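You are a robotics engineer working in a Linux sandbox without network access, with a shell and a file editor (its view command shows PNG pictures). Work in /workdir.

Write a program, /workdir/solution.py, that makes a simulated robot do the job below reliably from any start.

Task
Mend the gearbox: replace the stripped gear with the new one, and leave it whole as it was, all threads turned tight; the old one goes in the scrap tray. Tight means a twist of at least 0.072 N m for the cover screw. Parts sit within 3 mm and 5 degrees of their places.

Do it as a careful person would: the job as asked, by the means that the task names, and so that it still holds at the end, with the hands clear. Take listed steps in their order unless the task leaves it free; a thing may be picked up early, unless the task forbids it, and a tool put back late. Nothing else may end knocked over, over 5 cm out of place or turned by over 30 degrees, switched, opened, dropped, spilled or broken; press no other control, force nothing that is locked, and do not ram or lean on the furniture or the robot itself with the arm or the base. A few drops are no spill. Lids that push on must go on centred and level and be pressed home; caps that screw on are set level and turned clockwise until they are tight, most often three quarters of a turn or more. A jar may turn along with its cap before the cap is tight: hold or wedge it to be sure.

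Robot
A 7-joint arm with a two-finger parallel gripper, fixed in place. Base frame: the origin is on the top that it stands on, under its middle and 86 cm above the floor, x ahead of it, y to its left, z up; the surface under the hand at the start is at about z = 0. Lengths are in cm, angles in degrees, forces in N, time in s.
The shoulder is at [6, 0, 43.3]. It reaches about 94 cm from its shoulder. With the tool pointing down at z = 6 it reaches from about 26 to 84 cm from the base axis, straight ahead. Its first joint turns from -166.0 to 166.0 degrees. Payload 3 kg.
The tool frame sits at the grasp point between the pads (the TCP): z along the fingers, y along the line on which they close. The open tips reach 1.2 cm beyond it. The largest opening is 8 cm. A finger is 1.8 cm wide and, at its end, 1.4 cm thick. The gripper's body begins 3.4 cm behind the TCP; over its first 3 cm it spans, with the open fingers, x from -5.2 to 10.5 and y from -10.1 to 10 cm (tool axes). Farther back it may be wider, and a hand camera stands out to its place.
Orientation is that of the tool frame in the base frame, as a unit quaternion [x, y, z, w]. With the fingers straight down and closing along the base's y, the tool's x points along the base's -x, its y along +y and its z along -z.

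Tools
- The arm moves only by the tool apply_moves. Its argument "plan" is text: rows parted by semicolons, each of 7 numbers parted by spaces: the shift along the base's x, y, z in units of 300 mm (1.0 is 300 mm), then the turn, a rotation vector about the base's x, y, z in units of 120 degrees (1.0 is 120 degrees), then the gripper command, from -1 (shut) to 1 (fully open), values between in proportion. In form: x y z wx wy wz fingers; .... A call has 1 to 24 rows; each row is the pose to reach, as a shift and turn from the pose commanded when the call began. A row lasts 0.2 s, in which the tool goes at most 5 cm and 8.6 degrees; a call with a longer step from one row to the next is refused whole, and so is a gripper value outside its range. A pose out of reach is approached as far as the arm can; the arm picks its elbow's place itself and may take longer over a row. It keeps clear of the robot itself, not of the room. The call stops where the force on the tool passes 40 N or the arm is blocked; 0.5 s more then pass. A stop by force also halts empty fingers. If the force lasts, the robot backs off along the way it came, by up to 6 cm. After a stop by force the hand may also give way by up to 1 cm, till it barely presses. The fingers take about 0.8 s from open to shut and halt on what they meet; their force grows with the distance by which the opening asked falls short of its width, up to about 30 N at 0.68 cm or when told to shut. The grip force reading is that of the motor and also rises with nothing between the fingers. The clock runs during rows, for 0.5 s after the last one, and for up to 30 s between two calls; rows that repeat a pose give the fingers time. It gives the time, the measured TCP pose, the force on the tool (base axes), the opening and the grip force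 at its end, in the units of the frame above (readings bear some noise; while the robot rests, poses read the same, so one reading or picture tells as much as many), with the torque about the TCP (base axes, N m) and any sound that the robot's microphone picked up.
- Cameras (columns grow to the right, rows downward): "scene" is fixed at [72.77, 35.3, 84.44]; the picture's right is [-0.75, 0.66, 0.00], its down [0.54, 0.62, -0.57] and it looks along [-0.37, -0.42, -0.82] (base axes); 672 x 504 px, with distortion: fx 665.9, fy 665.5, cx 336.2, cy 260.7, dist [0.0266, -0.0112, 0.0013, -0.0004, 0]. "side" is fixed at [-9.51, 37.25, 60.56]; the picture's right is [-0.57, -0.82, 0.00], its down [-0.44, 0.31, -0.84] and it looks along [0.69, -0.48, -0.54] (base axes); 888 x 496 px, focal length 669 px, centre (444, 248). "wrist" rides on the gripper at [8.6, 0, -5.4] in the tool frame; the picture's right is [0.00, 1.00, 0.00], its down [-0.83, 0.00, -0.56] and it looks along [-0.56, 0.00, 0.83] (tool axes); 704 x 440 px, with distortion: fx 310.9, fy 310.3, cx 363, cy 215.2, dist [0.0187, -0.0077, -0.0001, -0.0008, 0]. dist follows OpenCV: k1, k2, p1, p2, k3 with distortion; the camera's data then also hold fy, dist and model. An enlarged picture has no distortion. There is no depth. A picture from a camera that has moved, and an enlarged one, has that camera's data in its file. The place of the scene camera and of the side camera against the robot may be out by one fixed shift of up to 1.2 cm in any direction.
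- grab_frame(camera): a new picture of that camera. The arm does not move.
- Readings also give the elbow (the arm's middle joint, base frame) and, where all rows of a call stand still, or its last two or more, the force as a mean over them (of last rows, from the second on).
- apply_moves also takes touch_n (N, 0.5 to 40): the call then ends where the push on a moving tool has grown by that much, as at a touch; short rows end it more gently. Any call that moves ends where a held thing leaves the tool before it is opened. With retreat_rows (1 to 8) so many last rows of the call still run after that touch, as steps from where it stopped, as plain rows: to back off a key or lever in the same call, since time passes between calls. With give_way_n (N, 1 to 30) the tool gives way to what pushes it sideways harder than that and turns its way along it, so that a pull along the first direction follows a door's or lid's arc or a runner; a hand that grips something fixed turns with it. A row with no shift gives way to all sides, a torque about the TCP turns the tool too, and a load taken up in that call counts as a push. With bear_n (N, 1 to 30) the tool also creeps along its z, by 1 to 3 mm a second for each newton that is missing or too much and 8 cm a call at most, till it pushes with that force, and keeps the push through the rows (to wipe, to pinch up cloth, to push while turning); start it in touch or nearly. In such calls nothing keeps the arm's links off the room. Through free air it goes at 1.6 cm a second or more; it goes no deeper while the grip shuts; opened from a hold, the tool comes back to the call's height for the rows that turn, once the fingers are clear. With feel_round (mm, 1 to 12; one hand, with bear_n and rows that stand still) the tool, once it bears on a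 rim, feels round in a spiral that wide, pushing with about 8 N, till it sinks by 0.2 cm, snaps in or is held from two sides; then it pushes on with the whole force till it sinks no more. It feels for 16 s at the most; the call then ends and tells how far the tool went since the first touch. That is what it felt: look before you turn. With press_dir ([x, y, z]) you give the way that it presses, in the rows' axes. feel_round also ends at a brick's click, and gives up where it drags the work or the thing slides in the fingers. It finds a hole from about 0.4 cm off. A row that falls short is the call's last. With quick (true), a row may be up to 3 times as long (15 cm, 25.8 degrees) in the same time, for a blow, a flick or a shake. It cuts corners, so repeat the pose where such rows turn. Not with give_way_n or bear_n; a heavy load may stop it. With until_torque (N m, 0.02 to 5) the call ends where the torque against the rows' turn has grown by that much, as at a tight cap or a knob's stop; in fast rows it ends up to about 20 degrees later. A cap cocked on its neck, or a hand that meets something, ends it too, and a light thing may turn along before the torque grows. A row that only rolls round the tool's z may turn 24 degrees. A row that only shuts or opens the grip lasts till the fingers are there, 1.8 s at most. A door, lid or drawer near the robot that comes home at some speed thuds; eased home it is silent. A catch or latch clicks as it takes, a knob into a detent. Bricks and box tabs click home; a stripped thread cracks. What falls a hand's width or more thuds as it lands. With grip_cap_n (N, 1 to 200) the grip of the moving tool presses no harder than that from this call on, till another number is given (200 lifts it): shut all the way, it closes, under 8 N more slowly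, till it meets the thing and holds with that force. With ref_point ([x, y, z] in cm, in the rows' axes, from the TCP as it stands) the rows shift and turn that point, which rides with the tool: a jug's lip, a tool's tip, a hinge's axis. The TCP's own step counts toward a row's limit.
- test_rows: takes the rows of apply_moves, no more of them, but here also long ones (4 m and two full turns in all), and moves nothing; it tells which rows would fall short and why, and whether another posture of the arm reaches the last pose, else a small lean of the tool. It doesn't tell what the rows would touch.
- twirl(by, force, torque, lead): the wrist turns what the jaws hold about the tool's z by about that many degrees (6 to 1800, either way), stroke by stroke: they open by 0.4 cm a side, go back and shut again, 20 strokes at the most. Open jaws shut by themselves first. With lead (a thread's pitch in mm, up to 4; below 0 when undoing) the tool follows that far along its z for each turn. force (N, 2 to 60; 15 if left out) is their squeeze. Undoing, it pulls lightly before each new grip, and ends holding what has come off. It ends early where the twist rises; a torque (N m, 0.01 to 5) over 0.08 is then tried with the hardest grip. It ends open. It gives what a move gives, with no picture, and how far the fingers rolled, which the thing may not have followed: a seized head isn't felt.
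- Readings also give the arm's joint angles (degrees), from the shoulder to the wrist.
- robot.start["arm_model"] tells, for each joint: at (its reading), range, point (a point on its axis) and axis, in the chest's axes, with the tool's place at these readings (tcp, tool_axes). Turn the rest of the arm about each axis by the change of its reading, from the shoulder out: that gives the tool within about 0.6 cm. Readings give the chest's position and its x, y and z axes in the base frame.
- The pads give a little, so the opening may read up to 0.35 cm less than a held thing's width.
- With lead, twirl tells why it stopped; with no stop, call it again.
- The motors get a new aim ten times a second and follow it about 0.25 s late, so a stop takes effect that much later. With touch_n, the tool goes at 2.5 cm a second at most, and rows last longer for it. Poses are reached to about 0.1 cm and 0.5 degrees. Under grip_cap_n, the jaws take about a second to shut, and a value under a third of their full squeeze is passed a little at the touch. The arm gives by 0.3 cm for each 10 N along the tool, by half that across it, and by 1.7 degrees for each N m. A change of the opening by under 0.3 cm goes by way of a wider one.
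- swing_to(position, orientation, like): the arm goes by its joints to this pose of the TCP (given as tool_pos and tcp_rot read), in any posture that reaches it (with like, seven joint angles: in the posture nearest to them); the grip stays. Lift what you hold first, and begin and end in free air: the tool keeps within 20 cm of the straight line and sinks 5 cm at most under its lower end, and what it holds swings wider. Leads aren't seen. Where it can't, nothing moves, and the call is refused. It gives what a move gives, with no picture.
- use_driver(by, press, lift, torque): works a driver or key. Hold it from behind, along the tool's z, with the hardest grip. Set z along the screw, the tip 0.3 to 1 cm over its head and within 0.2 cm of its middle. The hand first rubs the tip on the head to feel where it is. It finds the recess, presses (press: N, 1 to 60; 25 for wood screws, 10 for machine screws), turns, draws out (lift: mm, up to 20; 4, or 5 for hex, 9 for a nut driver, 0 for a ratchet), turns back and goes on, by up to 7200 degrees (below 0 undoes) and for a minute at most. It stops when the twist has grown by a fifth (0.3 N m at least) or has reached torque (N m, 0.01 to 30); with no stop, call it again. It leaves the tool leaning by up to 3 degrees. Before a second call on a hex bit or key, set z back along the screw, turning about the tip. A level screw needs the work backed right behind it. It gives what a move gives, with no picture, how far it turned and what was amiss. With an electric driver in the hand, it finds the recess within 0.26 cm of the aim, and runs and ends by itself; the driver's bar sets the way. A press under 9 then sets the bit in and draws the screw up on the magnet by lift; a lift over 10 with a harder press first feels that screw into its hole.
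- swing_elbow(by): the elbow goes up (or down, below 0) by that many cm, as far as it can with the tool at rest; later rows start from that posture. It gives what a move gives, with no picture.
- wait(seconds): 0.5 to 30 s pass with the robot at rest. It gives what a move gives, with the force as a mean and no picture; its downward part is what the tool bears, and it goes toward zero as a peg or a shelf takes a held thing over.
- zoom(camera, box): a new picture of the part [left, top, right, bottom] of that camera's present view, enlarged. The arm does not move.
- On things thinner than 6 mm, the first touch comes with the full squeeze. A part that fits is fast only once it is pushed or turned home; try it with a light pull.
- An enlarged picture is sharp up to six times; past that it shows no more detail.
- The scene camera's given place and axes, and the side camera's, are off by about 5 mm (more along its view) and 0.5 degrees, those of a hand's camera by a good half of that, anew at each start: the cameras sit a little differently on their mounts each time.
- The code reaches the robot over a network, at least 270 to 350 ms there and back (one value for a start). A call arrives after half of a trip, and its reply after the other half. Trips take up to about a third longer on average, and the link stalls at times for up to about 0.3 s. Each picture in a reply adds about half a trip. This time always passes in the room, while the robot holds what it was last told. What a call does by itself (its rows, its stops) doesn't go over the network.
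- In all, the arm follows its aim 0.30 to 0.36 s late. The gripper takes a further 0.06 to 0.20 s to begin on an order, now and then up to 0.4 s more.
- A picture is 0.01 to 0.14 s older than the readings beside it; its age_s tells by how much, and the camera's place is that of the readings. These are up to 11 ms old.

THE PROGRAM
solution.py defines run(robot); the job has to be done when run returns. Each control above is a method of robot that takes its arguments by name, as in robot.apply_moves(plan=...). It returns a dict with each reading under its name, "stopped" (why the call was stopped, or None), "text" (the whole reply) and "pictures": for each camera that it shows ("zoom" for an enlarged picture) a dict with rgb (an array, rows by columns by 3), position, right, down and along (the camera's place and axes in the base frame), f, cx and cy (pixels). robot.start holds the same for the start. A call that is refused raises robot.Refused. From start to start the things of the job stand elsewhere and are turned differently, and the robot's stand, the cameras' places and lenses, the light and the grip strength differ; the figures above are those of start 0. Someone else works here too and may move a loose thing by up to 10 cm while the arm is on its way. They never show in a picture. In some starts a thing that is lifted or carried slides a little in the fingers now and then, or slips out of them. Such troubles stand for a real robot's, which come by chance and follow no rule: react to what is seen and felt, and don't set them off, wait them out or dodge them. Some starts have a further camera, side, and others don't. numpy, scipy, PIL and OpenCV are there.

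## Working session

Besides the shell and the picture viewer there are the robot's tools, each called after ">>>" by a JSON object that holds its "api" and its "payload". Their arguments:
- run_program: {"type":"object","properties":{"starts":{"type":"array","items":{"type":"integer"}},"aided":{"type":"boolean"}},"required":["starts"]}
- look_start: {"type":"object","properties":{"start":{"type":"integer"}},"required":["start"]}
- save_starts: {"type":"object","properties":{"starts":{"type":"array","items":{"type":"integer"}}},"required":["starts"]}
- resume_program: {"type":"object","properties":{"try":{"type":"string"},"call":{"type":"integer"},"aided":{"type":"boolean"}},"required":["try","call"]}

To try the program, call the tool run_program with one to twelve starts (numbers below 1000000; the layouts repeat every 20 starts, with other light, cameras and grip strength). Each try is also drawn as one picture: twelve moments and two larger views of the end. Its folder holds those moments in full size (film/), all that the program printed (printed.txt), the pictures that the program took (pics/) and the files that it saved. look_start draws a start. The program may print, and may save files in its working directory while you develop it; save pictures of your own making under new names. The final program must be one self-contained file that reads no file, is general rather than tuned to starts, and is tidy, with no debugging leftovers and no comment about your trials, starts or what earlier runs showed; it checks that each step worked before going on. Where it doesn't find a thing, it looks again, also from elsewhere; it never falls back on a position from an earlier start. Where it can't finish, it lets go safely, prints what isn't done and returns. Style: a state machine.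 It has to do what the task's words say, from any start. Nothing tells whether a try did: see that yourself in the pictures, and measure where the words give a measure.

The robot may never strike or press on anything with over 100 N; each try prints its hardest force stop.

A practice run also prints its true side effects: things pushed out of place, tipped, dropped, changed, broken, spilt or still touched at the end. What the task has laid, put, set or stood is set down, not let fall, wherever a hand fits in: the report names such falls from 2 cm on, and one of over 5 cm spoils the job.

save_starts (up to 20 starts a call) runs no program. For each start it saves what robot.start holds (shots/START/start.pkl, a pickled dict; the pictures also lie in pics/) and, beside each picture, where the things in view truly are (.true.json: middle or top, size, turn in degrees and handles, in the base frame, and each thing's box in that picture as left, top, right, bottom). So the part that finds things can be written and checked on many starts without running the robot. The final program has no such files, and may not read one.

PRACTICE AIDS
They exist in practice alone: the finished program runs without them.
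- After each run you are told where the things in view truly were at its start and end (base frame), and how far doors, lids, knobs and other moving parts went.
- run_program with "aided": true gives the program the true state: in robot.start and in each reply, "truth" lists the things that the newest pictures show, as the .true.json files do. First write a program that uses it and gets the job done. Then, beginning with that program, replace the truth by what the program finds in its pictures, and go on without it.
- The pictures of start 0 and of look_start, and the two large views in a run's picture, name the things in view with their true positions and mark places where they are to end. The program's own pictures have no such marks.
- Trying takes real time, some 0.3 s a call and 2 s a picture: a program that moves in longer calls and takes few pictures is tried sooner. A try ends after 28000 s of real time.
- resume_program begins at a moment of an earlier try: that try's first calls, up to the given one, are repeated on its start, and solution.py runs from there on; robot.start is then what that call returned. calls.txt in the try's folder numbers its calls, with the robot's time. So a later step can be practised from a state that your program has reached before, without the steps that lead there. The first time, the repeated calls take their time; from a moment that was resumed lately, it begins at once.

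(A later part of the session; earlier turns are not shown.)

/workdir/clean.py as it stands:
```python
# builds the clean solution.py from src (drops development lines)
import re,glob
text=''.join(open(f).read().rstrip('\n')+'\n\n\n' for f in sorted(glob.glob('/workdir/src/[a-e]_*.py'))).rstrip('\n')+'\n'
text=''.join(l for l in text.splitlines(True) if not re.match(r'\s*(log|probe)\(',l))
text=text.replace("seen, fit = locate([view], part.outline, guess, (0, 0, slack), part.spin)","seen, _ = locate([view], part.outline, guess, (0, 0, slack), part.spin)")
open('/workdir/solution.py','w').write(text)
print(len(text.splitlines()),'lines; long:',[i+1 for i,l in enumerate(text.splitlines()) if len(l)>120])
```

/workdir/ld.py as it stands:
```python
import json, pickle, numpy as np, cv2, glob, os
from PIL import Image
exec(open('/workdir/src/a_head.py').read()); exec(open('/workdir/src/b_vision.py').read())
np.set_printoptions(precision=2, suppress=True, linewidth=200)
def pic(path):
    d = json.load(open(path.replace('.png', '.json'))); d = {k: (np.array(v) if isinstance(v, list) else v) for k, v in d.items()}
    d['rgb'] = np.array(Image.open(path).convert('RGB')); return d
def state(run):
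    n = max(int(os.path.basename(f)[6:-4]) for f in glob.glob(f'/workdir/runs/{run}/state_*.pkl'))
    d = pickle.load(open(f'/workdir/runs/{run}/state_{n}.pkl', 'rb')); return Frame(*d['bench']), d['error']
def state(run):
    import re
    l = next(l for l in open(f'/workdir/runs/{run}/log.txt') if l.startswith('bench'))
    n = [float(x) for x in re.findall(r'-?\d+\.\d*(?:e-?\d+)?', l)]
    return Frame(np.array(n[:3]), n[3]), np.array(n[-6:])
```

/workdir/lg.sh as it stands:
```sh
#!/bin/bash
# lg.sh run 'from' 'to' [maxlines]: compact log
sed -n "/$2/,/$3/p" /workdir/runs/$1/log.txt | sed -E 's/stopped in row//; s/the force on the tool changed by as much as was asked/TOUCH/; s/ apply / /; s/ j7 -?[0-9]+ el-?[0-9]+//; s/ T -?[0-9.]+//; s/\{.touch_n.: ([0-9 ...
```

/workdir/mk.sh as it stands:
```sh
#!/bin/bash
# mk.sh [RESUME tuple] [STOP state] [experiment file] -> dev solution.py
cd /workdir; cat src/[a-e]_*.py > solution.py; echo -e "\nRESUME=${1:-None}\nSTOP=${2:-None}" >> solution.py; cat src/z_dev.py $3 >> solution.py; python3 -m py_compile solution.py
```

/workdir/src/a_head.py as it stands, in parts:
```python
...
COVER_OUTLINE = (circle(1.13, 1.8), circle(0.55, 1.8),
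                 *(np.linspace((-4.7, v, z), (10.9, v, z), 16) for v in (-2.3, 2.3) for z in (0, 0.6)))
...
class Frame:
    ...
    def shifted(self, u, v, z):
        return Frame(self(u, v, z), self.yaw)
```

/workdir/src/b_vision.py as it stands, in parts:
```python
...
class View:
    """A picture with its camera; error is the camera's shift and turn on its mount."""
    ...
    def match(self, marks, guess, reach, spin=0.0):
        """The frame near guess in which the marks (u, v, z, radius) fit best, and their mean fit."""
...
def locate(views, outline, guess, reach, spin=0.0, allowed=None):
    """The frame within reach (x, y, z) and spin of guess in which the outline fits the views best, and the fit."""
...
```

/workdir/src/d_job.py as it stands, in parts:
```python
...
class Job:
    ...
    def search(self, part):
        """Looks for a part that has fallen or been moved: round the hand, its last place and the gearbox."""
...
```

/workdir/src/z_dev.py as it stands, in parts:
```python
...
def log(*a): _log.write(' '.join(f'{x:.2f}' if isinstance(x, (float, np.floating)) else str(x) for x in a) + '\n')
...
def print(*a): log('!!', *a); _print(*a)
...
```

>>> {"api": "run_program", "payload": {"starts": [1003,1005,1007,1012], "aided": true}}

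```text
start 1003: the program ran to its end; ended at 573 s after 300 calls; force stops 0; side effects: none; picture: runs/045_start1003/film.png
truly, at the start (base frame, cm): black gear middle [48.7, -4.9, 6.4], turned 180.0 degrees; new gear middle [64.9, -0.4, 1.5], turned 180.0 degrees; brass output gear middle [42.8, -4.9, 8.4], turned 180.0 degrees; gearbox cover middle [45.9, -4.9, 8.9], turned 180.0 degrees; cover screw middle [53.2, -4.9, 8.2], turned 180.0 degrees; cover screw middle [38.6, -4.9, 8.2], turned 180.0 degrees; stripped gear middle [45.9, -4.9, 6.7], turned 180.0 degrees; scrap tray top [26.0, -7.8, 0.4], turned -180.0 degrees; leaflet middle [56.2, -30.4, 13.3], turned 177.0 degrees; scrap tray middle [26.0, -7.8, 1.3], turned -180.0 degrees
truly, at the end (base frame, cm): black gear middle [48.7, -4.9, 6.4], turned 180.0 degrees; new gear middle [64.9, -0.4, 1.5], turned -153.0 degrees; brass output gear middle [42.8, -4.9, 8.4], turned 180.0 degrees; gearbox cover middle [45.9, -4.9, 8.9], turned 180.0 degrees; cover screw middle [53.2, -4.9, 8.2], turned 180.0 degrees; cover screw middle [38.6, -4.9, 8.2], turned 180.0 degrees; stripped gear middle [45.9, -4.9, 6.7], turned 180.0 degrees; scrap tray top [26.0, -7.8, 0.4], turned -180.0 degrees; leaflet middle [56.2, -30.4, 13.3], turned 177.0 degrees; scrap tray middle [26.0, -7.8, 1.3], turned -180.0 degrees; cross screwdriver middle [22.9, 2.7, 1.5], turned 170.0 degrees
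The gearbox is mended.

start 1005: the program ran to its end; ended at 582 s after 301 calls; force stops 0; side effects: none; picture: runs/045_start1005/film.png
truly, at the start (base frame, cm): black gear middle [38.7, -4.9, 6.4], turned 180.0 degrees; new gear middle [54.9, -0.4, 1.5], turned 180.0 degrees; brass output gear middle [32.8, -4.9, 8.4], turned 180.0 degrees; gearbox cover middle [35.9, -4.9, 8.9], turned 180.0 degrees; cover screw middle [43.2, -4.9, 8.2], turned 180.0 degrees; cover screw middle [28.6, -4.9, 8.2], turned 180.0 degrees; stripped gear middle [35.9, -4.9, 6.7], turned 180.0 degrees; scrap tray top [23.4, -13.8, 0.4], turned 160.0 degrees; cross screwdriver middle [23.1, 2.6, 1.5], turned -147.0 degrees
truly, at the end (base frame, cm): black gear middle [38.7, -4.9, 6.4], turned 180.0 degrees; new gear middle [54.9, -0.4, 1.5], turned 116.0 degrees; brass output gear middle [32.8, -4.9, 8.4], turned 180.0 degrees; gearbox cover middle [35.9, -4.9, 8.9], turned 180.0 degrees; cover screw middle [43.2, -4.9, 8.2], turned 180.0 degrees; cover screw middle [28.6, -4.9, 8.2], turned 180.0 degrees; stripped gear middle [35.9, -4.9, 6.7], turned 180.0 degrees; scrap tray top [23.4, -13.8, 0.4], turned 160.0 degrees; cross screwdriver middle [23.1, 2.6, 1.5], turned -147.0 degrees; leaflet middle [37.1, -34.9, 13.3], turned 177.0 degrees; scrap tray middle [23.4, -13.8, 1.3], turned 160.0 degrees
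The gearbox is mended.

start 1007: the program ran to its end; ended at 718 s after 372 calls; force stops 0; side effects: none; picture: runs/045_start1007/film.png
truly, at the start (base frame, cm): black gear middle [4.9, 58.7, 6.4], turned -90.0 degrees; new gear middle [0.4, 74.9, 1.5], turned -90.0 degrees; brass output gear middle [4.9, 52.8, 8.4], turned -90.0 degrees; gearbox cover middle [4.9, 55.9, 8.9], turned -90.0 degrees; cover screw middle [4.9, 63.2, 8.2], turned -90.0 degrees; cover screw middle [4.9, 48.6, 8.2], turned -90.0 degrees; stripped gear middle [4.9, 55.9, 6.7], turned -90.0 degrees; scrap tray top [8.0, 32.1, 0.4], turned -90.0 degrees; black tool tray middle [32.5, 11.6, 3.0], turned -90.0 degrees; orange desoldering pump middle [33.5, 6.6, 1.5], turned -82.0 degrees; leaflet middle [28.7, 51.9, 13.3], turned -92.0 degrees; scrap tray middle [8.0, 32.1, 1.3], turned -90.0 degrees
truly, at the end (base frame, cm): black gear middle [4.9, 58.7, 6.4], turned -90.0 degrees; new gear middle [0.4, 74.9, 1.5], turned -47.0 degrees; brass output gear middle [4.9, 52.8, 8.4], turned -90.0 degrees; gearbox cover middle [4.9, 55.9, 8.9], turned -90.0 degrees; cover screw middle [4.9, 63.2, 8.2], turned -90.0 degrees; cover screw middle [4.9, 48.6, 8.2], turned -90.0 degrees; stripped gear middle [4.9, 55.9, 6.7], turned -90.0 degrees; scrap tray top [8.0, 32.1, 0.4], turned -90.0 degrees; leaflet middle [28.7, 51.9, 13.3], turned -92.0 degrees; cross screwdriver middle [-6.9, 34.7, 1.5], turned -113.0 degrees; scrap tray middle [8.0, 32.1, 1.3], turned -90.0 degrees
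The gearbox is mended.

start 1012: the program ran to its end; ended at 486 s after 244 calls; force stops 0; side effects: none; picture: runs/045_start1012/film.png
truly, at the start (base frame, cm): black gear middle [58.7, -4.9, 6.4], turned 180.0 degrees; new gear middle [74.9, -0.4, 1.5], turned 180.0 degrees; brass output gear middle [52.8, -4.9, 8.4], turned 180.0 degrees; gearbox cover middle [55.9, -4.9, 8.9], turned 180.0 degrees; cover screw middle [63.2, -4.9, 8.2], turned 180.0 degrees; cover screw middle [48.6, -4.9, 8.2], turned 180.0 degrees; stripped gear middle [55.9, -4.9, 6.7], turned 180.0 degrees; scrap tray top [39.3, -10.6, 0.4], turned -2.0 degrees; cross screwdriver middle [34.2, 9.2, 1.5], turned 171.0 degrees
truly, at the end (base frame, cm): black gear middle [58.7, -4.9, 6.4], turned 180.0 degrees; new gear middle [74.9, -0.4, 1.5], turned -115.0 degrees; brass output gear middle [52.8, -4.9, 8.4], turned 180.0 degrees; gearbox cover middle [55.9, -4.9, 8.9], turned 180.0 degrees; cover screw middle [63.2, -4.9, 8.2], turned 180.0 degrees; cover screw middle [48.6, -4.9, 8.2], turned 180.0 degrees; stripped gear middle [55.9, -4.9, 6.7], turned 180.0 degrees; scrap tray top [39.3, -10.6, 0.4], turned -2.0 degrees; leaflet middle [62.9, -28.8, 13.3], turned 177.0 degrees; scrap tray middle [39.3, -10.6, 1.3], turned -2.0 degrees; cross screwdriver middle [34.2, 9.2, 1.5], turned 171.0 degrees
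The gearbox is mended.
```

```bash
cd /workdir && for s in 1003 1005 1007 1012; do echo "--- $s"; python3 - <<EOF
import re
last=None;out=[]
for l in open('/workdir/runs/045_start$s/log.txt'):
    m=re.search(r'new gear \[([^\]]*)\] y(-?\d+) t(\d+)',l)
    if m: last=f'{" ".join(m[1].split())} t{m[3]}'
    if re.match('ripple|seen|==|!!',l): out.append(l.strip()[:34]+(f' <{last}>' if not l.startswith('seen') else ''))
print(' | '.join(out[1:]))
EOF
done
```

```text
--- 1003
== drop 0 call 9 <None> | ripple 0.13 <19. 4.5 1.5 t0> | == flipped on purpose <12.3 14.4 1.1 t180> | ripple 0.01 <12.3 14.4 1.1 t180> | ripple 0.14 <12.6 15. 1.1 t0> | == back on its peg 0 <19. 4.5 1.5 t0> | == drop 1 call 176 <19. 4.5 1.5 t0> | ripple 0.14 <19. 4.5 1.5 t0> | seen [18.23 11.89  1.1 ] 0.00 0.71 | ripple 0.00 <18.3 11.9 1.1 t180> | ripple 0.15 <12.8 14.9 1.1 t0> | == back on its peg 1 <19. 4.5 1.5 t0> | !! The gearbox is mended. <19. 4.5 1.5 t0>
--- 1005
== drop 0 call 9 <None> | ripple 0.13 <19. 4.5 1.5 t0> | == flipped on purpose <12.4 15. 1.1 t180> | ripple 0.01 <12.4 15. 1.1 t180> | ripple 0.13 <12.4 15. 1.1 t0> | == back on its peg 0 <19. 4.4 1.5 t0> | == drop 1 call 176 <19. 4.4 1.5 t0> | ripple 0.13 <19. 4.4 1.5 t0> | seen [26.58  9.43  1.08] 0.00 0.72 | ripple 0.01 <26.6 9.4 1.1 t180> | ripple 0.13 <12.2 14.8 1.1 t0> | == back on its peg 1 <19. 4.5 1.5 t0> | !! The gearbox is mended. <19. 4.5 1.5 t0>
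--- 1007
== drop 0 call 9 <None> | ripple 0.14 <19.1 4.5 1.5 t0> | == flipped on purpose <12.2 14.9 1.1 t180> | ripple 0.01 <12.2 14.9 1.1 t180> | ripple 0.16 <12.3 15. 1.1 t0> | == back on its peg 0 <19.1 4.5 1.5 t0> | == drop 1 call 179 <19.1 4.5 1.5 t0> | ripple 0.15 <19.1 4.5 1.5 t0> | seen [19.54 10.28  1.18] 23.58 0.6 | ripple 0.01 <13.1 12.6 1.1 t180> | seen [12.13 15.29  1.19] 23.50 0.6 | ripple 0.18 <13.2 12.8 1.1 t0> | == back on its peg 1 <19.1 4.5 1.5 t0> | !! The gearbox is mended. <19.1 4.5 1.5 t0>
--- 1012
== drop 0 call 9 <None> | ripple 0.13 <19. 4.5 1.5 t0> | == flipped on purpose <11.7 14.7 1.1 t180> | ripple 0.01 <11.7 14.7 1.1 t180> | ripple 0.14 <12.9 14.6 1.1 t0> | == back on its peg 0 <19. 4.5 1.5 t0> | == drop 1 call 181 <19. 4.5 1.5 t0> | ripple 0.14 <19. 4.5 1.5 t0> | seen [16.56  2.52  1.51] 0.00 0.76 | ripple 0.25 <16.6 2.5 1.5 t0> | == back on its peg 1 <19. 4.5 1.5 t0> | !! The gearbox is mended. <19. 4.5 1.5 t0>
```

```bash
cd /workdir && cp -r src src_v7 && python3 clean.py && cp solution.py clean_v7.py && python3 -m pyflakes solution.py; ./mk.sh
```

```text
1155 lines; long: []
python3.13: No module named pyflakes
```

>>> {"api": "run_program", "payload": {"starts": [2095,2138,2005,2008,2025,2028,2012,2014,2016,2000,2009,2017], "aided": true}}

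```text
start 2095: the program ran to its end; ended at 1102 s after 530 calls; force stops 0; side effects: none; picture: runs/046_start2095/film.png
truly, at the start (base frame, cm): black gear middle [4.9, 58.7, 6.4], turned -90.0 degrees; new gear middle [0.4, 74.9, 1.5], turned -90.0 degrees; brass output gear middle [4.9, 52.8, 8.4], turned -90.0 degrees; gearbox cover middle [4.9, 55.9, 8.9], turned -90.0 degrees; cover screw middle [4.9, 63.2, 8.2], turned -90.0 degrees; cover screw middle [4.9, 48.6, 8.2], turned -90.0 degrees; stripped gear middle [4.9, 55.9, 6.7], turned -90.0 degrees; scrap tray top [11.3, 34.5, 0.4], turned -100.0 degrees
truly, at the end (base frame, cm): black gear middle [4.9, 58.7, 6.4], turned -90.0 degrees; new gear middle [4.9, 55.9, 6.7], turned -90.0 degrees; brass output gear middle [4.9, 52.8, 8.4], turned -89.0 degrees; gearbox cover middle [4.9, 55.9, 8.9], turned -90.0 degrees; cover screw middle [4.9, 63.2, 8.2], turned -86.0 degrees; cover screw middle [4.9, 48.6, 8.2], turned -76.0 degrees; stripped gear middle [10.6, 32.3, 1.5], turned 178.0 degrees; scrap tray top [11.3, 34.5, 0.4], turned -100.0 degrees; leaflet middle [31.3, 57.8, 13.3], turned -99.0 degrees; scrap tray middle [11.3, 34.5, 1.3], turned -100.0 degrees
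The gearbox is mended.

start 2138: the program ran to its end; ended at 1027 s after 530 calls; force stops 1, the hardest at 40 N; side effects: none; picture: runs/046_start2138/film.png
truly, at the start (base frame, cm): black gear middle [4.9, 58.7, 6.4], turned -90.0 degrees; new gear middle [0.4, 74.9, 1.5], turned -90.0 degrees; brass output gear middle [4.9, 52.8, 8.4], turned -90.0 degrees; gearbox cover middle [4.9, 55.9, 8.9], turned -90.0 degrees; cover screw middle [4.9, 63.2, 8.2], turned -90.0 degrees; cover screw middle [4.9, 48.6, 8.2], turned -90.0 degrees; stripped gear middle [4.9, 55.9, 6.7], turned -90.0 degrees; scrap tray top [10.4, 36.7, 0.4], turned -76.0 degrees; cross screwdriver middle [-1.1, 29.5, 1.5], turned -99.0 degrees; scrap tray middle [10.4, 36.7, 1.3], turned -76.0 degrees
truly, at the end (base frame, cm): black gear middle [4.9, 58.7, 6.4], turned -90.0 degrees; new gear middle [4.9, 55.9, 6.7], turned -90.0 degrees; brass output gear middle [4.9, 52.8, 8.4], turned -91.0 degrees; gearbox cover middle [4.9, 55.9, 8.9], turned -90.0 degrees; cover screw middle [4.9, 63.2, 8.2], turned -91.0 degrees; cover screw middle [4.9, 48.6, 8.2], turned -78.0 degrees; stripped gear middle [10.6, 34.4, 1.5], turned -178.0 degrees; scrap tray top [10.4, 36.7, 0.4], turned -76.0 degrees; leaflet middle [33.0, 57.1, 13.3], turned -78.0 degrees; scrap tray middle [10.4, 36.7, 1.3], turned -76.0 degrees; cross screwdriver middle [-1.1, 29.5, 1.5], turned -99.0 degrees
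The gearbox is mended.

start 2005: the program ran to its end; ended at 1024 s after 521 calls; force stops 0; side effects: none; picture: runs/046_start2005/film.png
truly, at the start (base frame, cm): black gear middle [38.7, -4.9, 6.4], turned 180.0 degrees; new gear middle [54.9, -0.4, 1.5], turned 180.0 degrees; brass output gear middle [32.8, -4.9, 8.4], turned 180.0 degrees; gearbox cover middle [35.9, -4.9, 8.9], turned 180.0 degrees; cover screw middle [43.2, -4.9, 8.2], turned 180.0 degrees; cover screw middle [28.6, -4.9, 8.2], turned 180.0 degrees; stripped gear middle [35.9, -4.9, 6.7], turned 180.0 degrees; scrap tray top [23.4, -13.8, 0.4], turned 160.0 degrees; leaflet middle [37.1, -34.9, 13.3], turned 177.0 degrees; scrap tray middle [23.4, -13.8, 1.3], turned 160.0 degrees; black wall adapter middle [50.0, -55.3, 17.0], turned 180.0 degrees; outlet box middle [50.0, -59.9, 14.0], turned 180.0 degrees; black tool tray middle [-8.4, -32.5, 3.0], turned 180.0 degrees
truly, at the end (base frame, cm): black gear middle [38.7, -4.9, 6.4], turned 180.0 degrees; new gear middle [35.9, -4.9, 6.7], turned 179.0 degrees; brass output gear middle [32.8, -4.9, 8.4], turned 180.0 degrees; gearbox cover middle [35.9, -4.9, 8.9], turned -180.0 degrees; cover screw middle [43.2, -4.9, 8.2], turned -167.0 degrees; cover screw middle [28.6, -4.9, 8.2], turned -170.0 degrees; stripped gear middle [23.6, -13.6, 1.5], turned 102.0 degrees; scrap tray top [23.4, -13.8, 0.4], turned 160.0 degrees; cross screwdriver middle [23.1, 2.6, 1.5], turned -147.0 degrees; leaflet middle [37.1, -34.9, 13.3], turned 177.0 degrees; scrap tray middle [23.4, -13.8, 1.3], turned 160.0 degrees
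The gearbox is mended.

start 2008: the program ran to its end; ended at 961 s after 505 calls; force stops 0; side effects: none; picture: runs/046_start2008/film.png
truly, at the start (base frame, cm): black gear middle [38.7, -4.9, 6.4], turned 180.0 degrees; new gear middle [54.9, -0.4, 1.5], turned 180.0 degrees; brass output gear middle [32.8, -4.9, 8.4], turned 180.0 degrees; gearbox cover middle [35.9, -4.9, 8.9], turned 180.0 degrees; cover screw middle [43.2, -4.9, 8.2], turned 180.0 degrees; cover screw middle [28.6, -4.9, 8.2], turned 180.0 degrees; stripped gear middle [35.9, -4.9, 6.7], turned 180.0 degrees; scrap tray top [21.0, -13.0, 0.4], turned 103.0 degrees; leaflet middle [39.7, -34.7, 13.3], turned -171.0 degrees; black wall adapter middle [50.0, -55.3, 17.0], turned 180.0 degrees; scrap tray middle [21.0, -13.0, 1.3], turned 103.0 degrees; cross screwdriver middle [24.3, 4.6, 1.5], turned 160.0 degrees; outlet box middle [50.0, -59.9, 14.0], turned 180.0 degrees
truly, at the end (base frame, cm): black gear middle [38.7, -4.9, 6.4], turned 180.0 degrees; new gear middle [35.9, -4.9, 6.7], turned 179.0 degrees; brass output gear middle [32.8, -4.9, 8.4], turned -180.0 degrees; gearbox cover middle [35.9, -4.9, 8.9], turned 180.0 degrees; cover screw middle [43.2, -4.9, 8.2], turned -179.0 degrees; cover screw middle [28.6, -4.9, 8.2], turned -176.0 degrees; stripped gear middle [21.4, -15.2, 1.5], turned 93.0 degrees; scrap tray top [21.0, -13.0, 0.4], turned 103.0 degrees; cross screwdriver middle [24.3, 4.6, 1.5], turned 160.0 degrees; leaflet middle [39.7, -34.7, 13.3], turned -171.0 degrees; scrap tray middle [21.0, -13.0, 1.3], turned 103.0 degrees
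The gearbox is mended.

start 2025: the program ran to its end; ended at 1003 s after 525 calls; force stops 0; side effects: none; picture: runs/046_start2025/film.png
truly, at the start (base frame, cm): black gear middle [38.7, -4.9, 6.4], turned 180.0 degrees; new gear middle [54.9, -0.4, 1.5], turned 180.0 degrees; brass output gear middle [32.8, -4.9, 8.4], turned 180.0 degrees; gearbox cover middle [35.9, -4.9, 8.9], turned 180.0 degrees; cover screw middle [43.2, -4.9, 8.2], turned 180.0 degrees; cover screw middle [28.6, -4.9, 8.2], turned 180.0 degrees; stripped gear middle [35.9, -4.9, 6.7], turned 180.0 degrees; scrap tray top [23.4, -13.8, 0.4], turned 160.0 degrees
truly, at the end (base frame, cm): black gear middle [38.7, -4.9, 6.4], turned 180.0 degrees; new gear middle [35.9, -4.9, 6.7], turned 180.0 degrees; brass output gear middle [32.8, -4.9, 8.4], turned 180.0 degrees; gearbox cover middle [35.9, -4.9, 8.9], turned 180.0 degrees; cover screw middle [43.2, -4.9, 8.2], turned -170.0 degrees; cover screw middle [28.6, -4.9, 8.2], turned -172.0 degrees; stripped gear middle [23.2, -13.9, 1.5], turned 103.0 degrees; scrap tray top [23.4, -13.8, 0.4], turned 160.0 degrees; cross screwdriver middle [23.1, 2.6, 1.5], turned -147.0 degrees; leaflet middle [37.1, -34.9, 13.3], turned 177.0 degrees; scrap tray middle [23.4, -13.8, 1.3], turned 160.0 degrees
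The gearbox is mended.

start 2028: the program ran to its end; ended at 1493 s after 543 calls; force stops 0; side effects: none; picture: runs/046_start2028/film.png
truly, at the start (base frame, cm): black gear middle [38.7, -4.9, 6.4], turned 180.0 degrees; new gear middle [54.9, -0.4, 1.5], turned 180.0 degrees; brass output gear middle [32.8, -4.9, 8.4], turned 180.0 degrees; gearbox cover middle [35.9, -4.9, 8.9], turned 180.0 degrees; cover screw middle [43.2, -4.9, 8.2], turned 180.0 degrees; cover screw middle [28.6, -4.9, 8.2], turned 180.0 degrees; stripped gear middle [35.9, -4.9, 6.7], turned 180.0 degrees; scrap tray top [21.0, -13.0, 0.4], turned 103.0 degrees; leaflet middle [39.7, -34.7, 13.3], turned -171.0 degrees; black wall adapter middle [50.0, -55.3, 17.0], turned 180.0 degrees; outlet box middle [50.0, -59.9, 14.0], turned 180.0 degrees; scrap tray middle [21.0, -13.0, 1.3], turned 103.0 degrees
truly, at the end (base frame, cm): black gear middle [38.7, -4.9, 6.4], turned 180.0 degrees; new gear middle [54.9, -0.4, 1.5], turned 180.0 degrees; brass output gear middle [32.8, -4.9, 8.4], turned 180.0 degrees; gearbox cover middle [35.9, -4.9, 8.9], turned -180.0 degrees; cover screw middle [43.2, -4.9, 8.7], turned 76.0 degrees; cover screw middle [28.6, -4.9, 8.7], turned 70.0 degrees; stripped gear middle [35.9, -4.9, 6.7], turned 180.0 degrees; scrap tray top [21.0, -13.0, 0.4], turned 103.0 degrees; cross screwdriver middle [24.3, 4.6, 1.5], turned 160.0 degrees; leaflet middle [39.7, -34.7, 13.3], turned -171.0 degrees; scrap tray middle [21.0, -13.0, 1.3], turned 103.0 degrees
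Trouble: the cover is stuck.
Trouble: the cover was not found.
Trouble: the cover was not found.
Trouble: the cover was not found.
Trouble: the cover was not found.
Not done: lift the cover, lay the cover aside, lift the brass gear, park the brass gear, lift the stripped gear, scrap the stripped gear, fetch the new gear, fit the new gear, fetch the brass gear, fit the brass gear, fetch the cover, fit the cover, tighten the far screw, tighten the near screw.

start 2012: the program ran to its end; ended at 1074 s after 537 calls; force stops 0; side effects: none; picture: runs/046_start2012/film.png
truly, at the start (base frame, cm): black gear middle [58.7, -4.9, 6.4], turned 180.0 degrees; new gear middle [74.9, -0.4, 1.5], turned 180.0 degrees; brass output gear middle [52.8, -4.9, 8.4], turned 180.0 degrees; gearbox cover middle [55.9, -4.9, 8.9], turned 180.0 degrees; cover screw middle [63.2, -4.9, 8.2], turned 180.0 degrees; cover screw middle [48.6, -4.9, 8.2], turned 180.0 degrees; stripped gear middle [55.9, -4.9, 6.7], turned 180.0 degrees; scrap tray top [39.3, -10.6, 0.4], turned -2.0 degrees; leaflet middle [62.9, -28.8, 13.3], turned 177.0 degrees; scrap tray middle [39.3, -10.6, 1.3], turned -2.0 degrees
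truly, at the end (base frame, cm): black gear middle [58.7, -4.9, 6.4], turned 180.0 degrees; new gear middle [55.9, -4.9, 6.7], turned 174.0 degrees; brass output gear middle [52.8, -4.9, 8.4], turned -179.0 degrees; gearbox cover middle [55.9, -4.9, 8.9], turned -180.0 degrees; cover screw middle [63.2, -4.9, 8.2], turned -172.0 degrees; cover screw middle [48.6, -4.9, 8.2], turned -176.0 degrees; stripped gear middle [37.1, -11.7, 1.5], turned 85.0 degrees; scrap tray top [39.3, -10.6, 0.4], turned -2.0 degrees; leaflet middle [62.9, -28.8, 13.3], turned 177.0 degrees; scrap tray middle [39.3, -10.6, 1.3], turned -2.0 degrees; cross screwdriver middle [34.2, 9.2, 1.5], turned 171.0 degrees
The gearbox is mended.

start 2014: the program ran to its end; ended at 1012 s after 509 calls; force stops 0; side effects: none; picture: runs/046_start2014/film.png
truly, at the start (base frame, cm): black gear middle [58.7, -4.9, 6.4], turned 180.0 degrees; new gear middle [74.9, -0.4, 1.5], turned 180.0 degrees; brass output gear middle [52.8, -4.9, 8.4], turned 180.0 degrees; gearbox cover middle [55.9, -4.9, 8.9], turned 180.0 degrees; cover screw middle [63.2, -4.9, 8.2], turned 180.0 degrees; cover screw middle [48.6, -4.9, 8.2], turned 180.0 degrees; stripped gear middle [55.9, -4.9, 6.7], turned 180.0 degrees; scrap tray top [38.2, -4.9, 0.4], turned 87.0 degrees; leaflet middle [56.3, -25.8, 13.3], turned 179.0 degrees; black tool tray middle [11.6, -32.5, 3.0], turned 180.0 degrees; scrap tray middle [38.2, -4.9, 1.3], turned 87.0 degrees; orange desoldering pump middle [6.6, -33.5, 1.5], turned -172.0 degrees
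truly, at the end (base frame, cm): black gear middle [58.7, -4.9, 6.4], turned 180.0 degrees; new gear middle [55.9, -5.0, 6.7], turned 180.0 degrees; brass output gear middle [52.8, -4.9, 8.4], turned -180.0 degrees; gearbox cover middle [55.9, -4.9, 8.9], turned 180.0 degrees; cover screw middle [63.2, -4.9, 8.2], turned -176.0 degrees; cover screw middle [48.6, -4.9, 8.2], turned -170.0 degrees; stripped gear middle [37.5, -3.2, 1.5], turned 171.0 degrees; scrap tray top [38.2, -4.9, 0.4], turned 87.0 degrees; leaflet middle [56.3, -25.8, 13.3], turned 179.0 degrees; scrap tray middle [38.2, -4.9, 1.3], turned 87.0 degrees; cross screwdriver middle [35.5, 7.4, 1.5], turned -176.0 degrees
The gearbox is mended.

start 2016: the program ran to its end; ended at 1036 s after 523 calls; force stops 0; side effects: none; picture: runs/046_start2016/film.png
truly, at the start (base frame, cm): black gear middle [58.7, -4.9, 6.4], turned 180.0 degrees; new gear middle [74.9, -0.4, 1.5], turned 180.0 degrees; brass output gear middle [52.8, -4.9, 8.4], turned 180.0 degrees; gearbox cover middle [55.9, -4.9, 8.9], turned 180.0 degrees; cover screw middle [63.2, -4.9, 8.2], turned 180.0 degrees; cover screw middle [48.6, -4.9, 8.2], turned 180.0 degrees; stripped gear middle [55.9, -4.9, 6.7], turned 180.0 degrees; scrap tray top [30.3, -9.5, 0.4], turned 164.0 degrees; black tool tray middle [11.6, -32.5, 3.0], turned 180.0 degrees; scrap tray middle [30.3, -9.5, 1.3], turned 164.0 degrees; leaflet middle [64.0, -31.9, 13.3], turned 166.0 degrees
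truly, at the end (base frame, cm): black gear middle [58.7, -4.9, 6.4], turned 180.0 degrees; new gear middle [55.9, -4.9, 6.7], turned 179.0 degrees; brass output gear middle [52.8, -4.9, 8.4], turned 180.0 degrees; gearbox cover middle [55.9, -4.9, 8.9], turned -180.0 degrees; cover screw middle [63.2, -4.9, 8.2], turned -176.0 degrees; cover screw middle [48.6, -4.9, 8.2], turned -176.0 degrees; stripped gear middle [32.8, -9.9, 1.5], turned 89.0 degrees; scrap tray top [30.3, -9.5, 0.4], turned 164.0 degrees; leaflet middle [64.0, -31.9, 13.3], turned 166.0 degrees; cross screwdriver middle [39.2, 3.9, 1.5], turned -157.0 degrees
The gearbox is mended.

start 2000: the program ran to its end; ended at 1001 s after 506 calls; force stops 0; side effects: none; picture: runs/046_start2000/film.png
truly, at the start (base frame, cm): black gear middle [53.7, -4.9, 6.4], turned 180.0 degrees; new gear middle [69.9, -0.4, 1.5], turned 180.0 degrees; brass output gear middle [47.8, -4.9, 8.4], turned 180.0 degrees; gearbox cover middle [50.9, -4.9, 8.9], turned 180.0 degrees; cover screw middle [58.2, -4.9, 8.2], turned 180.0 degrees; cover screw middle [43.6, -4.9, 8.2], turned 180.0 degrees; stripped gear middle [50.9, -4.9, 6.7], turned 180.0 degrees; scrap tray top [25.4, -10.6, 0.4], turned -172.0 degrees; cross screwdriver middle [24.6, -0.7, 1.5], turned 175.0 degrees; scrap tray middle [25.4, -10.6, 1.3], turned -172.0 degrees; leaflet middle [46.0, -32.2, 13.3], turned -171.0 degrees
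truly, at the end (base frame, cm): black gear middle [53.7, -4.9, 6.4], turned 180.0 degrees; new gear middle [50.9, -4.9, 6.7], turned 179.0 degrees; brass output gear middle [47.8, -4.9, 8.4], turned 180.0 degrees; gearbox cover middle [50.9, -4.9, 8.9], turned 180.0 degrees; cover screw middle [58.2, -4.9, 8.2], turned -172.0 degrees; cover screw middle [43.6, -4.9, 8.2], turned -164.0 degrees; stripped gear middle [27.4, -11.3, 1.5], turned 86.0 degrees; scrap tray top [25.4, -10.6, 0.4], turned -172.0 degrees; leaflet middle [46.0, -32.2, 13.3], turned -171.0 degrees; cross screwdriver middle [24.6, -0.7, 1.5], turned 175.0 degrees
The gearbox is mended.

start 2009: the program ran to its end; ended at 1060 s after 542 calls; force stops 0; side effects: none; picture: runs/046_start2009/film.png
truly, at the start (base frame, cm): black gear middle [4.9, 58.7, 6.4], turned -90.0 degrees; new gear middle [0.4, 74.9, 1.5], turned -90.0 degrees; brass output gear middle [4.9, 52.8, 8.4], turned -90.0 degrees; gearbox cover middle [4.9, 55.9, 8.9], turned -90.0 degrees; cover screw middle [4.9, 63.2, 8.2], turned -90.0 degrees; cover screw middle [4.9, 48.6, 8.2], turned -90.0 degrees; stripped gear middle [4.9, 55.9, 6.7], turned -90.0 degrees; scrap tray top [9.5, 36.4, 0.4], turned -72.0 degrees; leaflet middle [29.0, 61.6, 13.3], turned -95.0 degrees; scrap tray middle [9.5, 36.4, 1.3], turned -72.0 degrees
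truly, at the end (base frame, cm): black gear middle [4.9, 58.7, 6.4], turned -90.0 degrees; new gear middle [4.9, 55.9, 6.7], turned -90.0 degrees; brass output gear middle [4.9, 52.8, 8.4], turned -90.0 degrees; gearbox cover middle [4.9, 55.9, 8.9], turned -90.0 degrees; cover screw middle [4.9, 63.2, 8.2], turned -73.0 degrees; cover screw middle [4.9, 48.6, 8.2], turned -66.0 degrees; stripped gear middle [10.0, 33.8, 1.5], turned 175.0 degrees; scrap tray top [9.5, 36.4, 0.4], turned -72.0 degrees; leaflet middle [29.0, 61.6, 13.3], turned -95.0 degrees; cross screwdriver middle [-10.4, 42.1, 1.5], turned -87.0 degrees; scrap tray middle [9.5, 36.4, 1.3], turned -72.0 degrees
The gearbox is mended.

start 2017: the program ran to its end; ended at 1063 s after 541 calls; force stops 0; side effects: none; picture: runs/046_start2017/film.png
truly, at the start (base frame, cm): black gear middle [4.9, 58.7, 6.4], turned -90.0 degrees; new gear middle [0.4, 74.9, 1.5], turned -90.0 degrees; brass output gear middle [4.9, 52.8, 8.4], turned -90.0 degrees; gearbox cover middle [4.9, 55.9, 8.9], turned -90.0 degrees; cover screw middle [4.9, 63.2, 8.2], turned -90.0 degrees; cover screw middle [4.9, 48.6, 8.2], turned -90.0 degrees; stripped gear middle [4.9, 55.9, 6.7], turned -90.0 degrees; scrap tray top [8.1, 31.8, 0.4], turned -86.0 degrees; cross screwdriver middle [-2.6, 31.4, 1.5], turned -81.0 degrees; scrap tray middle [8.1, 31.8, 1.3], turned -86.0 degrees; leaflet middle [30.7, 59.2, 13.3], turned -85.0 degrees
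truly, at the end (base frame, cm): black gear middle [4.9, 58.7, 6.4], turned -90.0 degrees; new gear middle [4.9, 55.9, 6.7], turned -90.0 degrees; brass output gear middle [4.9, 52.8, 8.4], turned -91.0 degrees; gearbox cover middle [4.9, 55.9, 8.9], turned -90.0 degrees; cover screw middle [4.9, 63.2, 8.2], turned -90.0 degrees; cover screw middle [4.9, 48.6, 8.2], turned -84.0 degrees; stripped gear middle [7.6, 33.8, 1.5], turned -166.0 degrees; scrap tray top [8.1, 31.8, 0.4], turned -86.0 degrees; leaflet middle [30.7, 59.2, 13.3], turned -85.0 degrees; cross screwdriver middle [-2.6, 31.4, 1.5], turned -81.0 degrees; scrap tray middle [8.1, 31.8, 1.3], turned -86.0 degrees
The gearbox is mended.
```

```bash
cd /workdir; W=200 ./lg.sh 046_start2028 "== lift the cover" "XXXX" 400 | sed -E 's/(black gea|brass out|new gear|stripped |scrap tra)[^;]*;?//g' | grep -vE "zoom|^ truth *$" | head -24 | cut -c1-170; grep -E "^(find|spot|seen|!!)" runs/046_start2028/log.txt | head -8; echo; grep -n -B4 -A3 -E "40 N|passed" runs/046_start2138/log.txt | grep -v truth | cut -c1-230
```

```text
== lift the cover call 174
 175 337.1 [-7.22 -0.03 14.49] y69 F [-0.5, -1.0, -0.1] w 1.73 0.10 
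 176 342.6 [-3.15 0.02 14.53] y-90 F [-0.6, 0.4, 0.1] w 1.73 0.20 
 177 344.4 [-3.15 0.01 14.52] y-90 F [0.2, -0.4, 0.2] w 3.39 0.10 
 178 346.7 t5 [-3.1 0.02 11.28] y-90 F [-0.5, -0.3, 0.2] w 3.39 0.00 
 179 348.0 [-3.11 0.05 11.29] y-90 F [0.0, -0.5, -0.2] w 3.39 0.10 
 180 351.2 t3 [-3.13 0.05 9.83] y-90 F [-0.4, -0.5, 0.7] w 3.39 0.00 12: TOUCH 
 181 352.6 [-3.13 0.06 9.94] y-90 F [1.1, -0.3, -0.6] w 3.39 0.10 
 182 354.1 [-3.13 0.06 9.94] y-90 F [-0.4, 0.1, -0.1] w 2.14 22.70 
 183 355.8 t15 [-3.13 0.06 10.41] y-90 F [0.1, 0.3, 0.1] w 2.14 23.10 4: TOUCH 
 truth gearbox c [0. 0.1 9.4] y-0 t0
 184 357.3 t15 [-3.11 0.06 10.4 ] y-90 F [-0.3, 0.7, -0.9] w 2.14 22.70 3: TOUCH 
 truth gearbox c [0. 0.1 9.3] y-0 t1
 185 358.7 t15 [-3.07 0.03 10.51] y-90 F [0.7, -0.6, -0.3] w 2.14 22.80 3: TOUCH 
 truth  gearbox c [0. 0.1 9.4] y-0 t0
 186 360.7 t5 [-3.08 0.06 10. ] y-90 F [-0.6, 0.1, 1.9] w 2.14 23.10 4: TOUCH 
 truth  gearbox c [0. 0.1 8.9] y-0 t0
 187 362.4 [-3.08 0.06 9.99] y-90 F [0.1, 0.1, 0.0] w 3.18 0.00 
 188 364.0 [-3.01 0.14 13.55] y-90 F [0.1, 0.0, -0.5] w 3.18 0.10 
 189 365.3 [-3.04 0.17 14.48] y-90 F [-1.1, 0.1, -0.2] w 3.18 0.00 
 190 369.1 [ 9.98 -0.04 14.51] y-0 F [0.3, -0.1, -0.1] w 3.18 0.10 
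 191 371.2 [10.02 -0.06 23.94] y0 F [-0.6, 0.1, 0.1] w 3.18 0.00 
 192 373.1 swing [10.03 -0.01 23.95] y-0 F [0.2, 0.2, 0.2] w 3.18 0.10 
 193 375.2 [ 9.87 -0. 14.5 ] y0 F [-0.1, 0.1, 0.2] w 3.18 0.00 
!! Trouble: the cover is stuck.
find cover 0.43 [ 0.03 -0.    0.  ] 0.21
find cover 0.38 [0. 0. 0.] 0.21
spot [-10.41   8.94   1.42] 0.00 -0.05 0.28
spot [-10.67   8.87   0.88] 0.00 -0.05 0.24
seen [-10.63   8.89   0.91] 0.00 0.25
spot [-10.4    8.99   1.35] 0.00 -0.05 0.27
spot [-10.67   8.85   0.9 ] 0.00 -0.05 0.24

37-  30 65.8 apply  [ 7.25  0.04 10.42] y134 j7 -137 el4 F [-1.0, -0.2, 0.7] T -0.04 w 1.73 0.10  
38-  31 69.2 apply  [ 7.3  -0.   10.35] y-87 j7 56 el34 F [0.5, 0.2, 0.2] T 0.00 w 1.73 0.00  
39-  32 70.5 apply  [ 7.35 -0.07 10.17] y-87 j7 56 el34 F [-0.2, -0.8, -0.1] T 0.00 w 1.73 0.10  
40-  33 71.8 apply  [ 7.4  -0.    9.86] y-87 j7 56 el34 F [0.5, 0.0, 0.9] T 0.02 w 1.73 0.00  
41:  34 73.0 apply  [7.31 0.05 9.83] y-87 j7 56 el34 F [-0.2, 0.3, 0.1] T 0.02 w 0.76 39.20 stopped in row 1: the force on the tool passed its limit at 40 N (the readings are from after the stop) 
42-  35 75.9 apply  [ 7.35 -0.09  9.89] y133 j7 -137 el4 F [3.3, 3.0, 0.6] T 0.04 w 0.76 39.50  
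44-  36 78.2 apply  [ 7.35 -0.09  9.89] y134 j7 -138 el4 F [-0.2, 0.0, 0.4] T -0.01 w 1.66 0.00  
```

```bash
cd /workdir && python3 - <<'EOF'
import re
last=None
L=open('/workdir/runs/046_start2028/log.txt').read().split('\n')
for i,l in enumerate(L):
    if l.startswith('=='): print(l)
    if l.startswith('!!'): break
    if 'touch_n' in l and ('5}' in l or '3}' in l) :
        nxt=L[i+1] if 'truth' in L[i+1] else ''
        print(re.sub(r' +',' ',re.sub(r'j7.*F','F',l))[:120].replace("apply {'touch_n': ",'t'), re.findall(r'cover scr \[[^;]*',nxt))
EOF
grep -h "^find cover" runs/04[6]_*/log.txt runs/035_*/log.txt | awk '{print $3}' | sort -n | tr '\n' ' '
```

```text
== find the gearbox call 0
== undo the far screw call 9
 13 35.2 t5} [ 7.34 -0.04 10.44] y0 F [0.5, -0.2, 0.8] T -0.01 w 1.74 0.10  []
 80 160.8 t5} [ 7.32 0.13 10.11] y71 F [2.8, 1.5, -0.6] T 0.02 w 0.78 23.20 stopped in row 4: the force ['cover scr [7.3 0.1 8.6] y173 t0']
 88 176.0 t5} [ 7.3 -0.03 10.58] y70 F [0.1, 0.7, 0.3] T -0.01 w 0.81 23.20  ['cover scr [ 7.3 -0.   9.2] y31 t1']
 89 178.2 t3} [ 7.29 0.02 10.1 ] y70 F [0.1, -0.7, 0.2] T -0.04 w 0.80 22.80 stopped in row 7: the forc ['cover scr [7.3 0.1 8.7] y32 t0']
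== undo the near screw call 91
 94 188.2 t5} [-7.43 0.01 10.3 ] y0 F [0.3, -0.3, 0.0] T -0.01 w 1.69 0.00  []
 163 315.7 t5} [-7.26 0.12 10.06] y68 F [0.5, 0.0, 0.1] T 0.03 w 0.78 23.70 stopped in row 4: the force []
 171 330.6 t5} [-7.34 0.02 10.51] y69 F [0.4, 0.8, 0.4] T 0.01 w 0.80 23.00  ['cover scr [-7.4 -0.   9.2] y30 t0']
 172 332.7 t3} [-7.28 0.06 10.05] y69 F [-0.4, 0.4, 0.7] T 0.01 w 0.80 22.80 stopped in row 7: the forc ['cover scr [-7.3  0.1  8.7] y30 t0']
== lift the cover call 174
 178 346.7 t5} [-3.1 0.02 11.28] y-90 F [-0.5, -0.3, 0.2] T -0.01 w 3.39 0.00  []
 180 351.2 t3} [-3.13 0.05 9.83] y-90 F [-0.4, -0.5, 0.7] T 0.01 w 3.39 0.00 stopped in row 12: the for []
 183 355.8 t15} [-3.13 0.06 10.41] y-90 F [0.1, 0.3, 0.1] T 0.00 w 2.14 23.10 stopped in row 4: the for []
 184 357.3 t15} [-3.11 0.06 10.4 ] y-90 F [-0.3, 0.7, -0.9] T 0.00 w 2.14 22.70 stopped in row 3: the f []
 185 358.7 t15} [-3.07 0.03 10.51] y-90 F [0.7, -0.6, -0.3] T 0.01 w 2.14 22.80 stopped in row 3: the f []
 186 360.7 t5} [-3.08 0.06 10. ] y-90 F [-0.6, 0.1, 1.9] T -0.02 w 2.14 23.10 stopped in row 4: the for []
 196 380.4 t5} [ 7.35 0.02 10.38] y-0 F [-0.2, 0.5, -0.2] T -0.03 w 1.64 0.10  []
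 205 395.6 t5} [ 7.33 0.07 10.11] y85 F [0.7, -0.8, 0.1] T 0.00 w 0.81 23.30 stopped in row 4: the forc []
 213 410.4 t5} [ 7.32 0.07 10.04] y73 F [-0.2, 0.7, -0.1] T -0.02 w 0.81 22.90 stopped in row 3: the fo ['cover scr [ 7.3 -0.   8.7] y34 t0']
 221 426.2 t5} [ 7.3 0.03 10.58] y73 F [0.4, -0.2, 0.1] T -0.02 w 0.82 23.10  ['cover scr [7.3 0.1 9.2] y-102 t2']
 222 428.6 t3} [ 7.33 0.11 10.03] y74 F [-0.3, 0.4, 1.9] T -0.04 w 0.82 22.90 stopped in row 7: the for ['cover scr [7.3 0.1 8.7] y-104 t0']
 227 438.8 t5} [-7.29 -0.03 10.39] y-0 F [0.0, 0.4, -0.2] T 0.00 w 1.71 0.10  []
 236 454.9 t5} [-7.28 0. 10.51] y53 F [-0.1, -0.4, -0.2] T 0.02 w 0.79 23.00  ['cover scr [-7.3  0.1  9.2] y-110 t0']
 237 457.2 t3} [-7.28 0.05 10.05] y53 F [-0.2, 0.6, 1.1] T 0.02 w 0.79 22.80 stopped in row 7: the forc ['cover scr [-7.3  0.1  8.7] y-110 t0']
0.37 0.37 0.37 0.38 0.43 0.43 0.43 0.43 0.54 0.55 0.56 0.57 0.57 0.58 0.58 0.58 0.59 0.59 0.59 0.59 0.59 0.59 0.59 0.60 0.60 0.60 0.60 0.61 0.61 0.61 0.61 0.61 0.62 0.62 0.62 0.64 
```

```bash
cd /workdir && cat > tv19.py <<'EOF'
from ld import *
for run in sorted(glob.glob('runs/046_*')):
    run=run[5:]; b,err=state(run)
    files=sorted(glob.glob(f'runs/{run}/pics/*zoom.png'),key=lambda f:int(os.path.basename(f).split('_')[0]))
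    V=lambda f: View(pic(f),err)
    rest=locate([V(files[2])],COVER_OUTLINE,b.shifted(19.5,-5.4,1.8),(2,2,0),25)[1]
    on=[locate([V(f)],COVER_OUTLINE,b.shifted(-3.12,0,8),(2,2,0),25)[1] for f in files[:2]]
    wide=[f for f in files[3:] if pic(f)['f']<400][:1]
    off=[locate([V(f)],COVER_OUTLINE,b.shifted(-3.12,0,8),(2,2,0),25)[1] for f in wide]
    print(run,'empty rest %.2f'%rest,'on gearbox',np.array(on),'gearbox without',np.array(off))
EOF
python3 tv19.py
```

```text
046_start2000 empty rest 0.21 on gearbox [0.49 0.46] gearbox without [0.06]
046_start2005 empty rest 0.23 on gearbox [0.43 0.5 ] gearbox without [0.07]
046_start2008 empty rest 0.20 on gearbox [0.45 0.45] gearbox without [0.06]
046_start2009 empty rest 0.27 on gearbox [0.49 0.49] gearbox without [0.1]
046_start2012 empty rest 0.23 on gearbox [0.42 0.51] gearbox without [0.09]
046_start2014 empty rest 0.24 on gearbox [0.44 0.51] gearbox without [0.08]
046_start2016 empty rest 0.25 on gearbox [0.44 0.46] gearbox without [0.1]
046_start2017 empty rest 0.22 on gearbox [0.48 0.46] gearbox without [0.09]
046_start2025 empty rest 0.24 on gearbox [0.42 0.49] gearbox without [0.05]
046_start2028 empty rest 0.24 on gearbox [0.41 0.47] gearbox without [0.43]
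046_start2095 empty rest 0.25 on gearbox [0.45 0.51] gearbox without [0.07]
046_start2138 empty rest 0.23 on gearbox [0.45 0.48] gearbox without [0.09]
```

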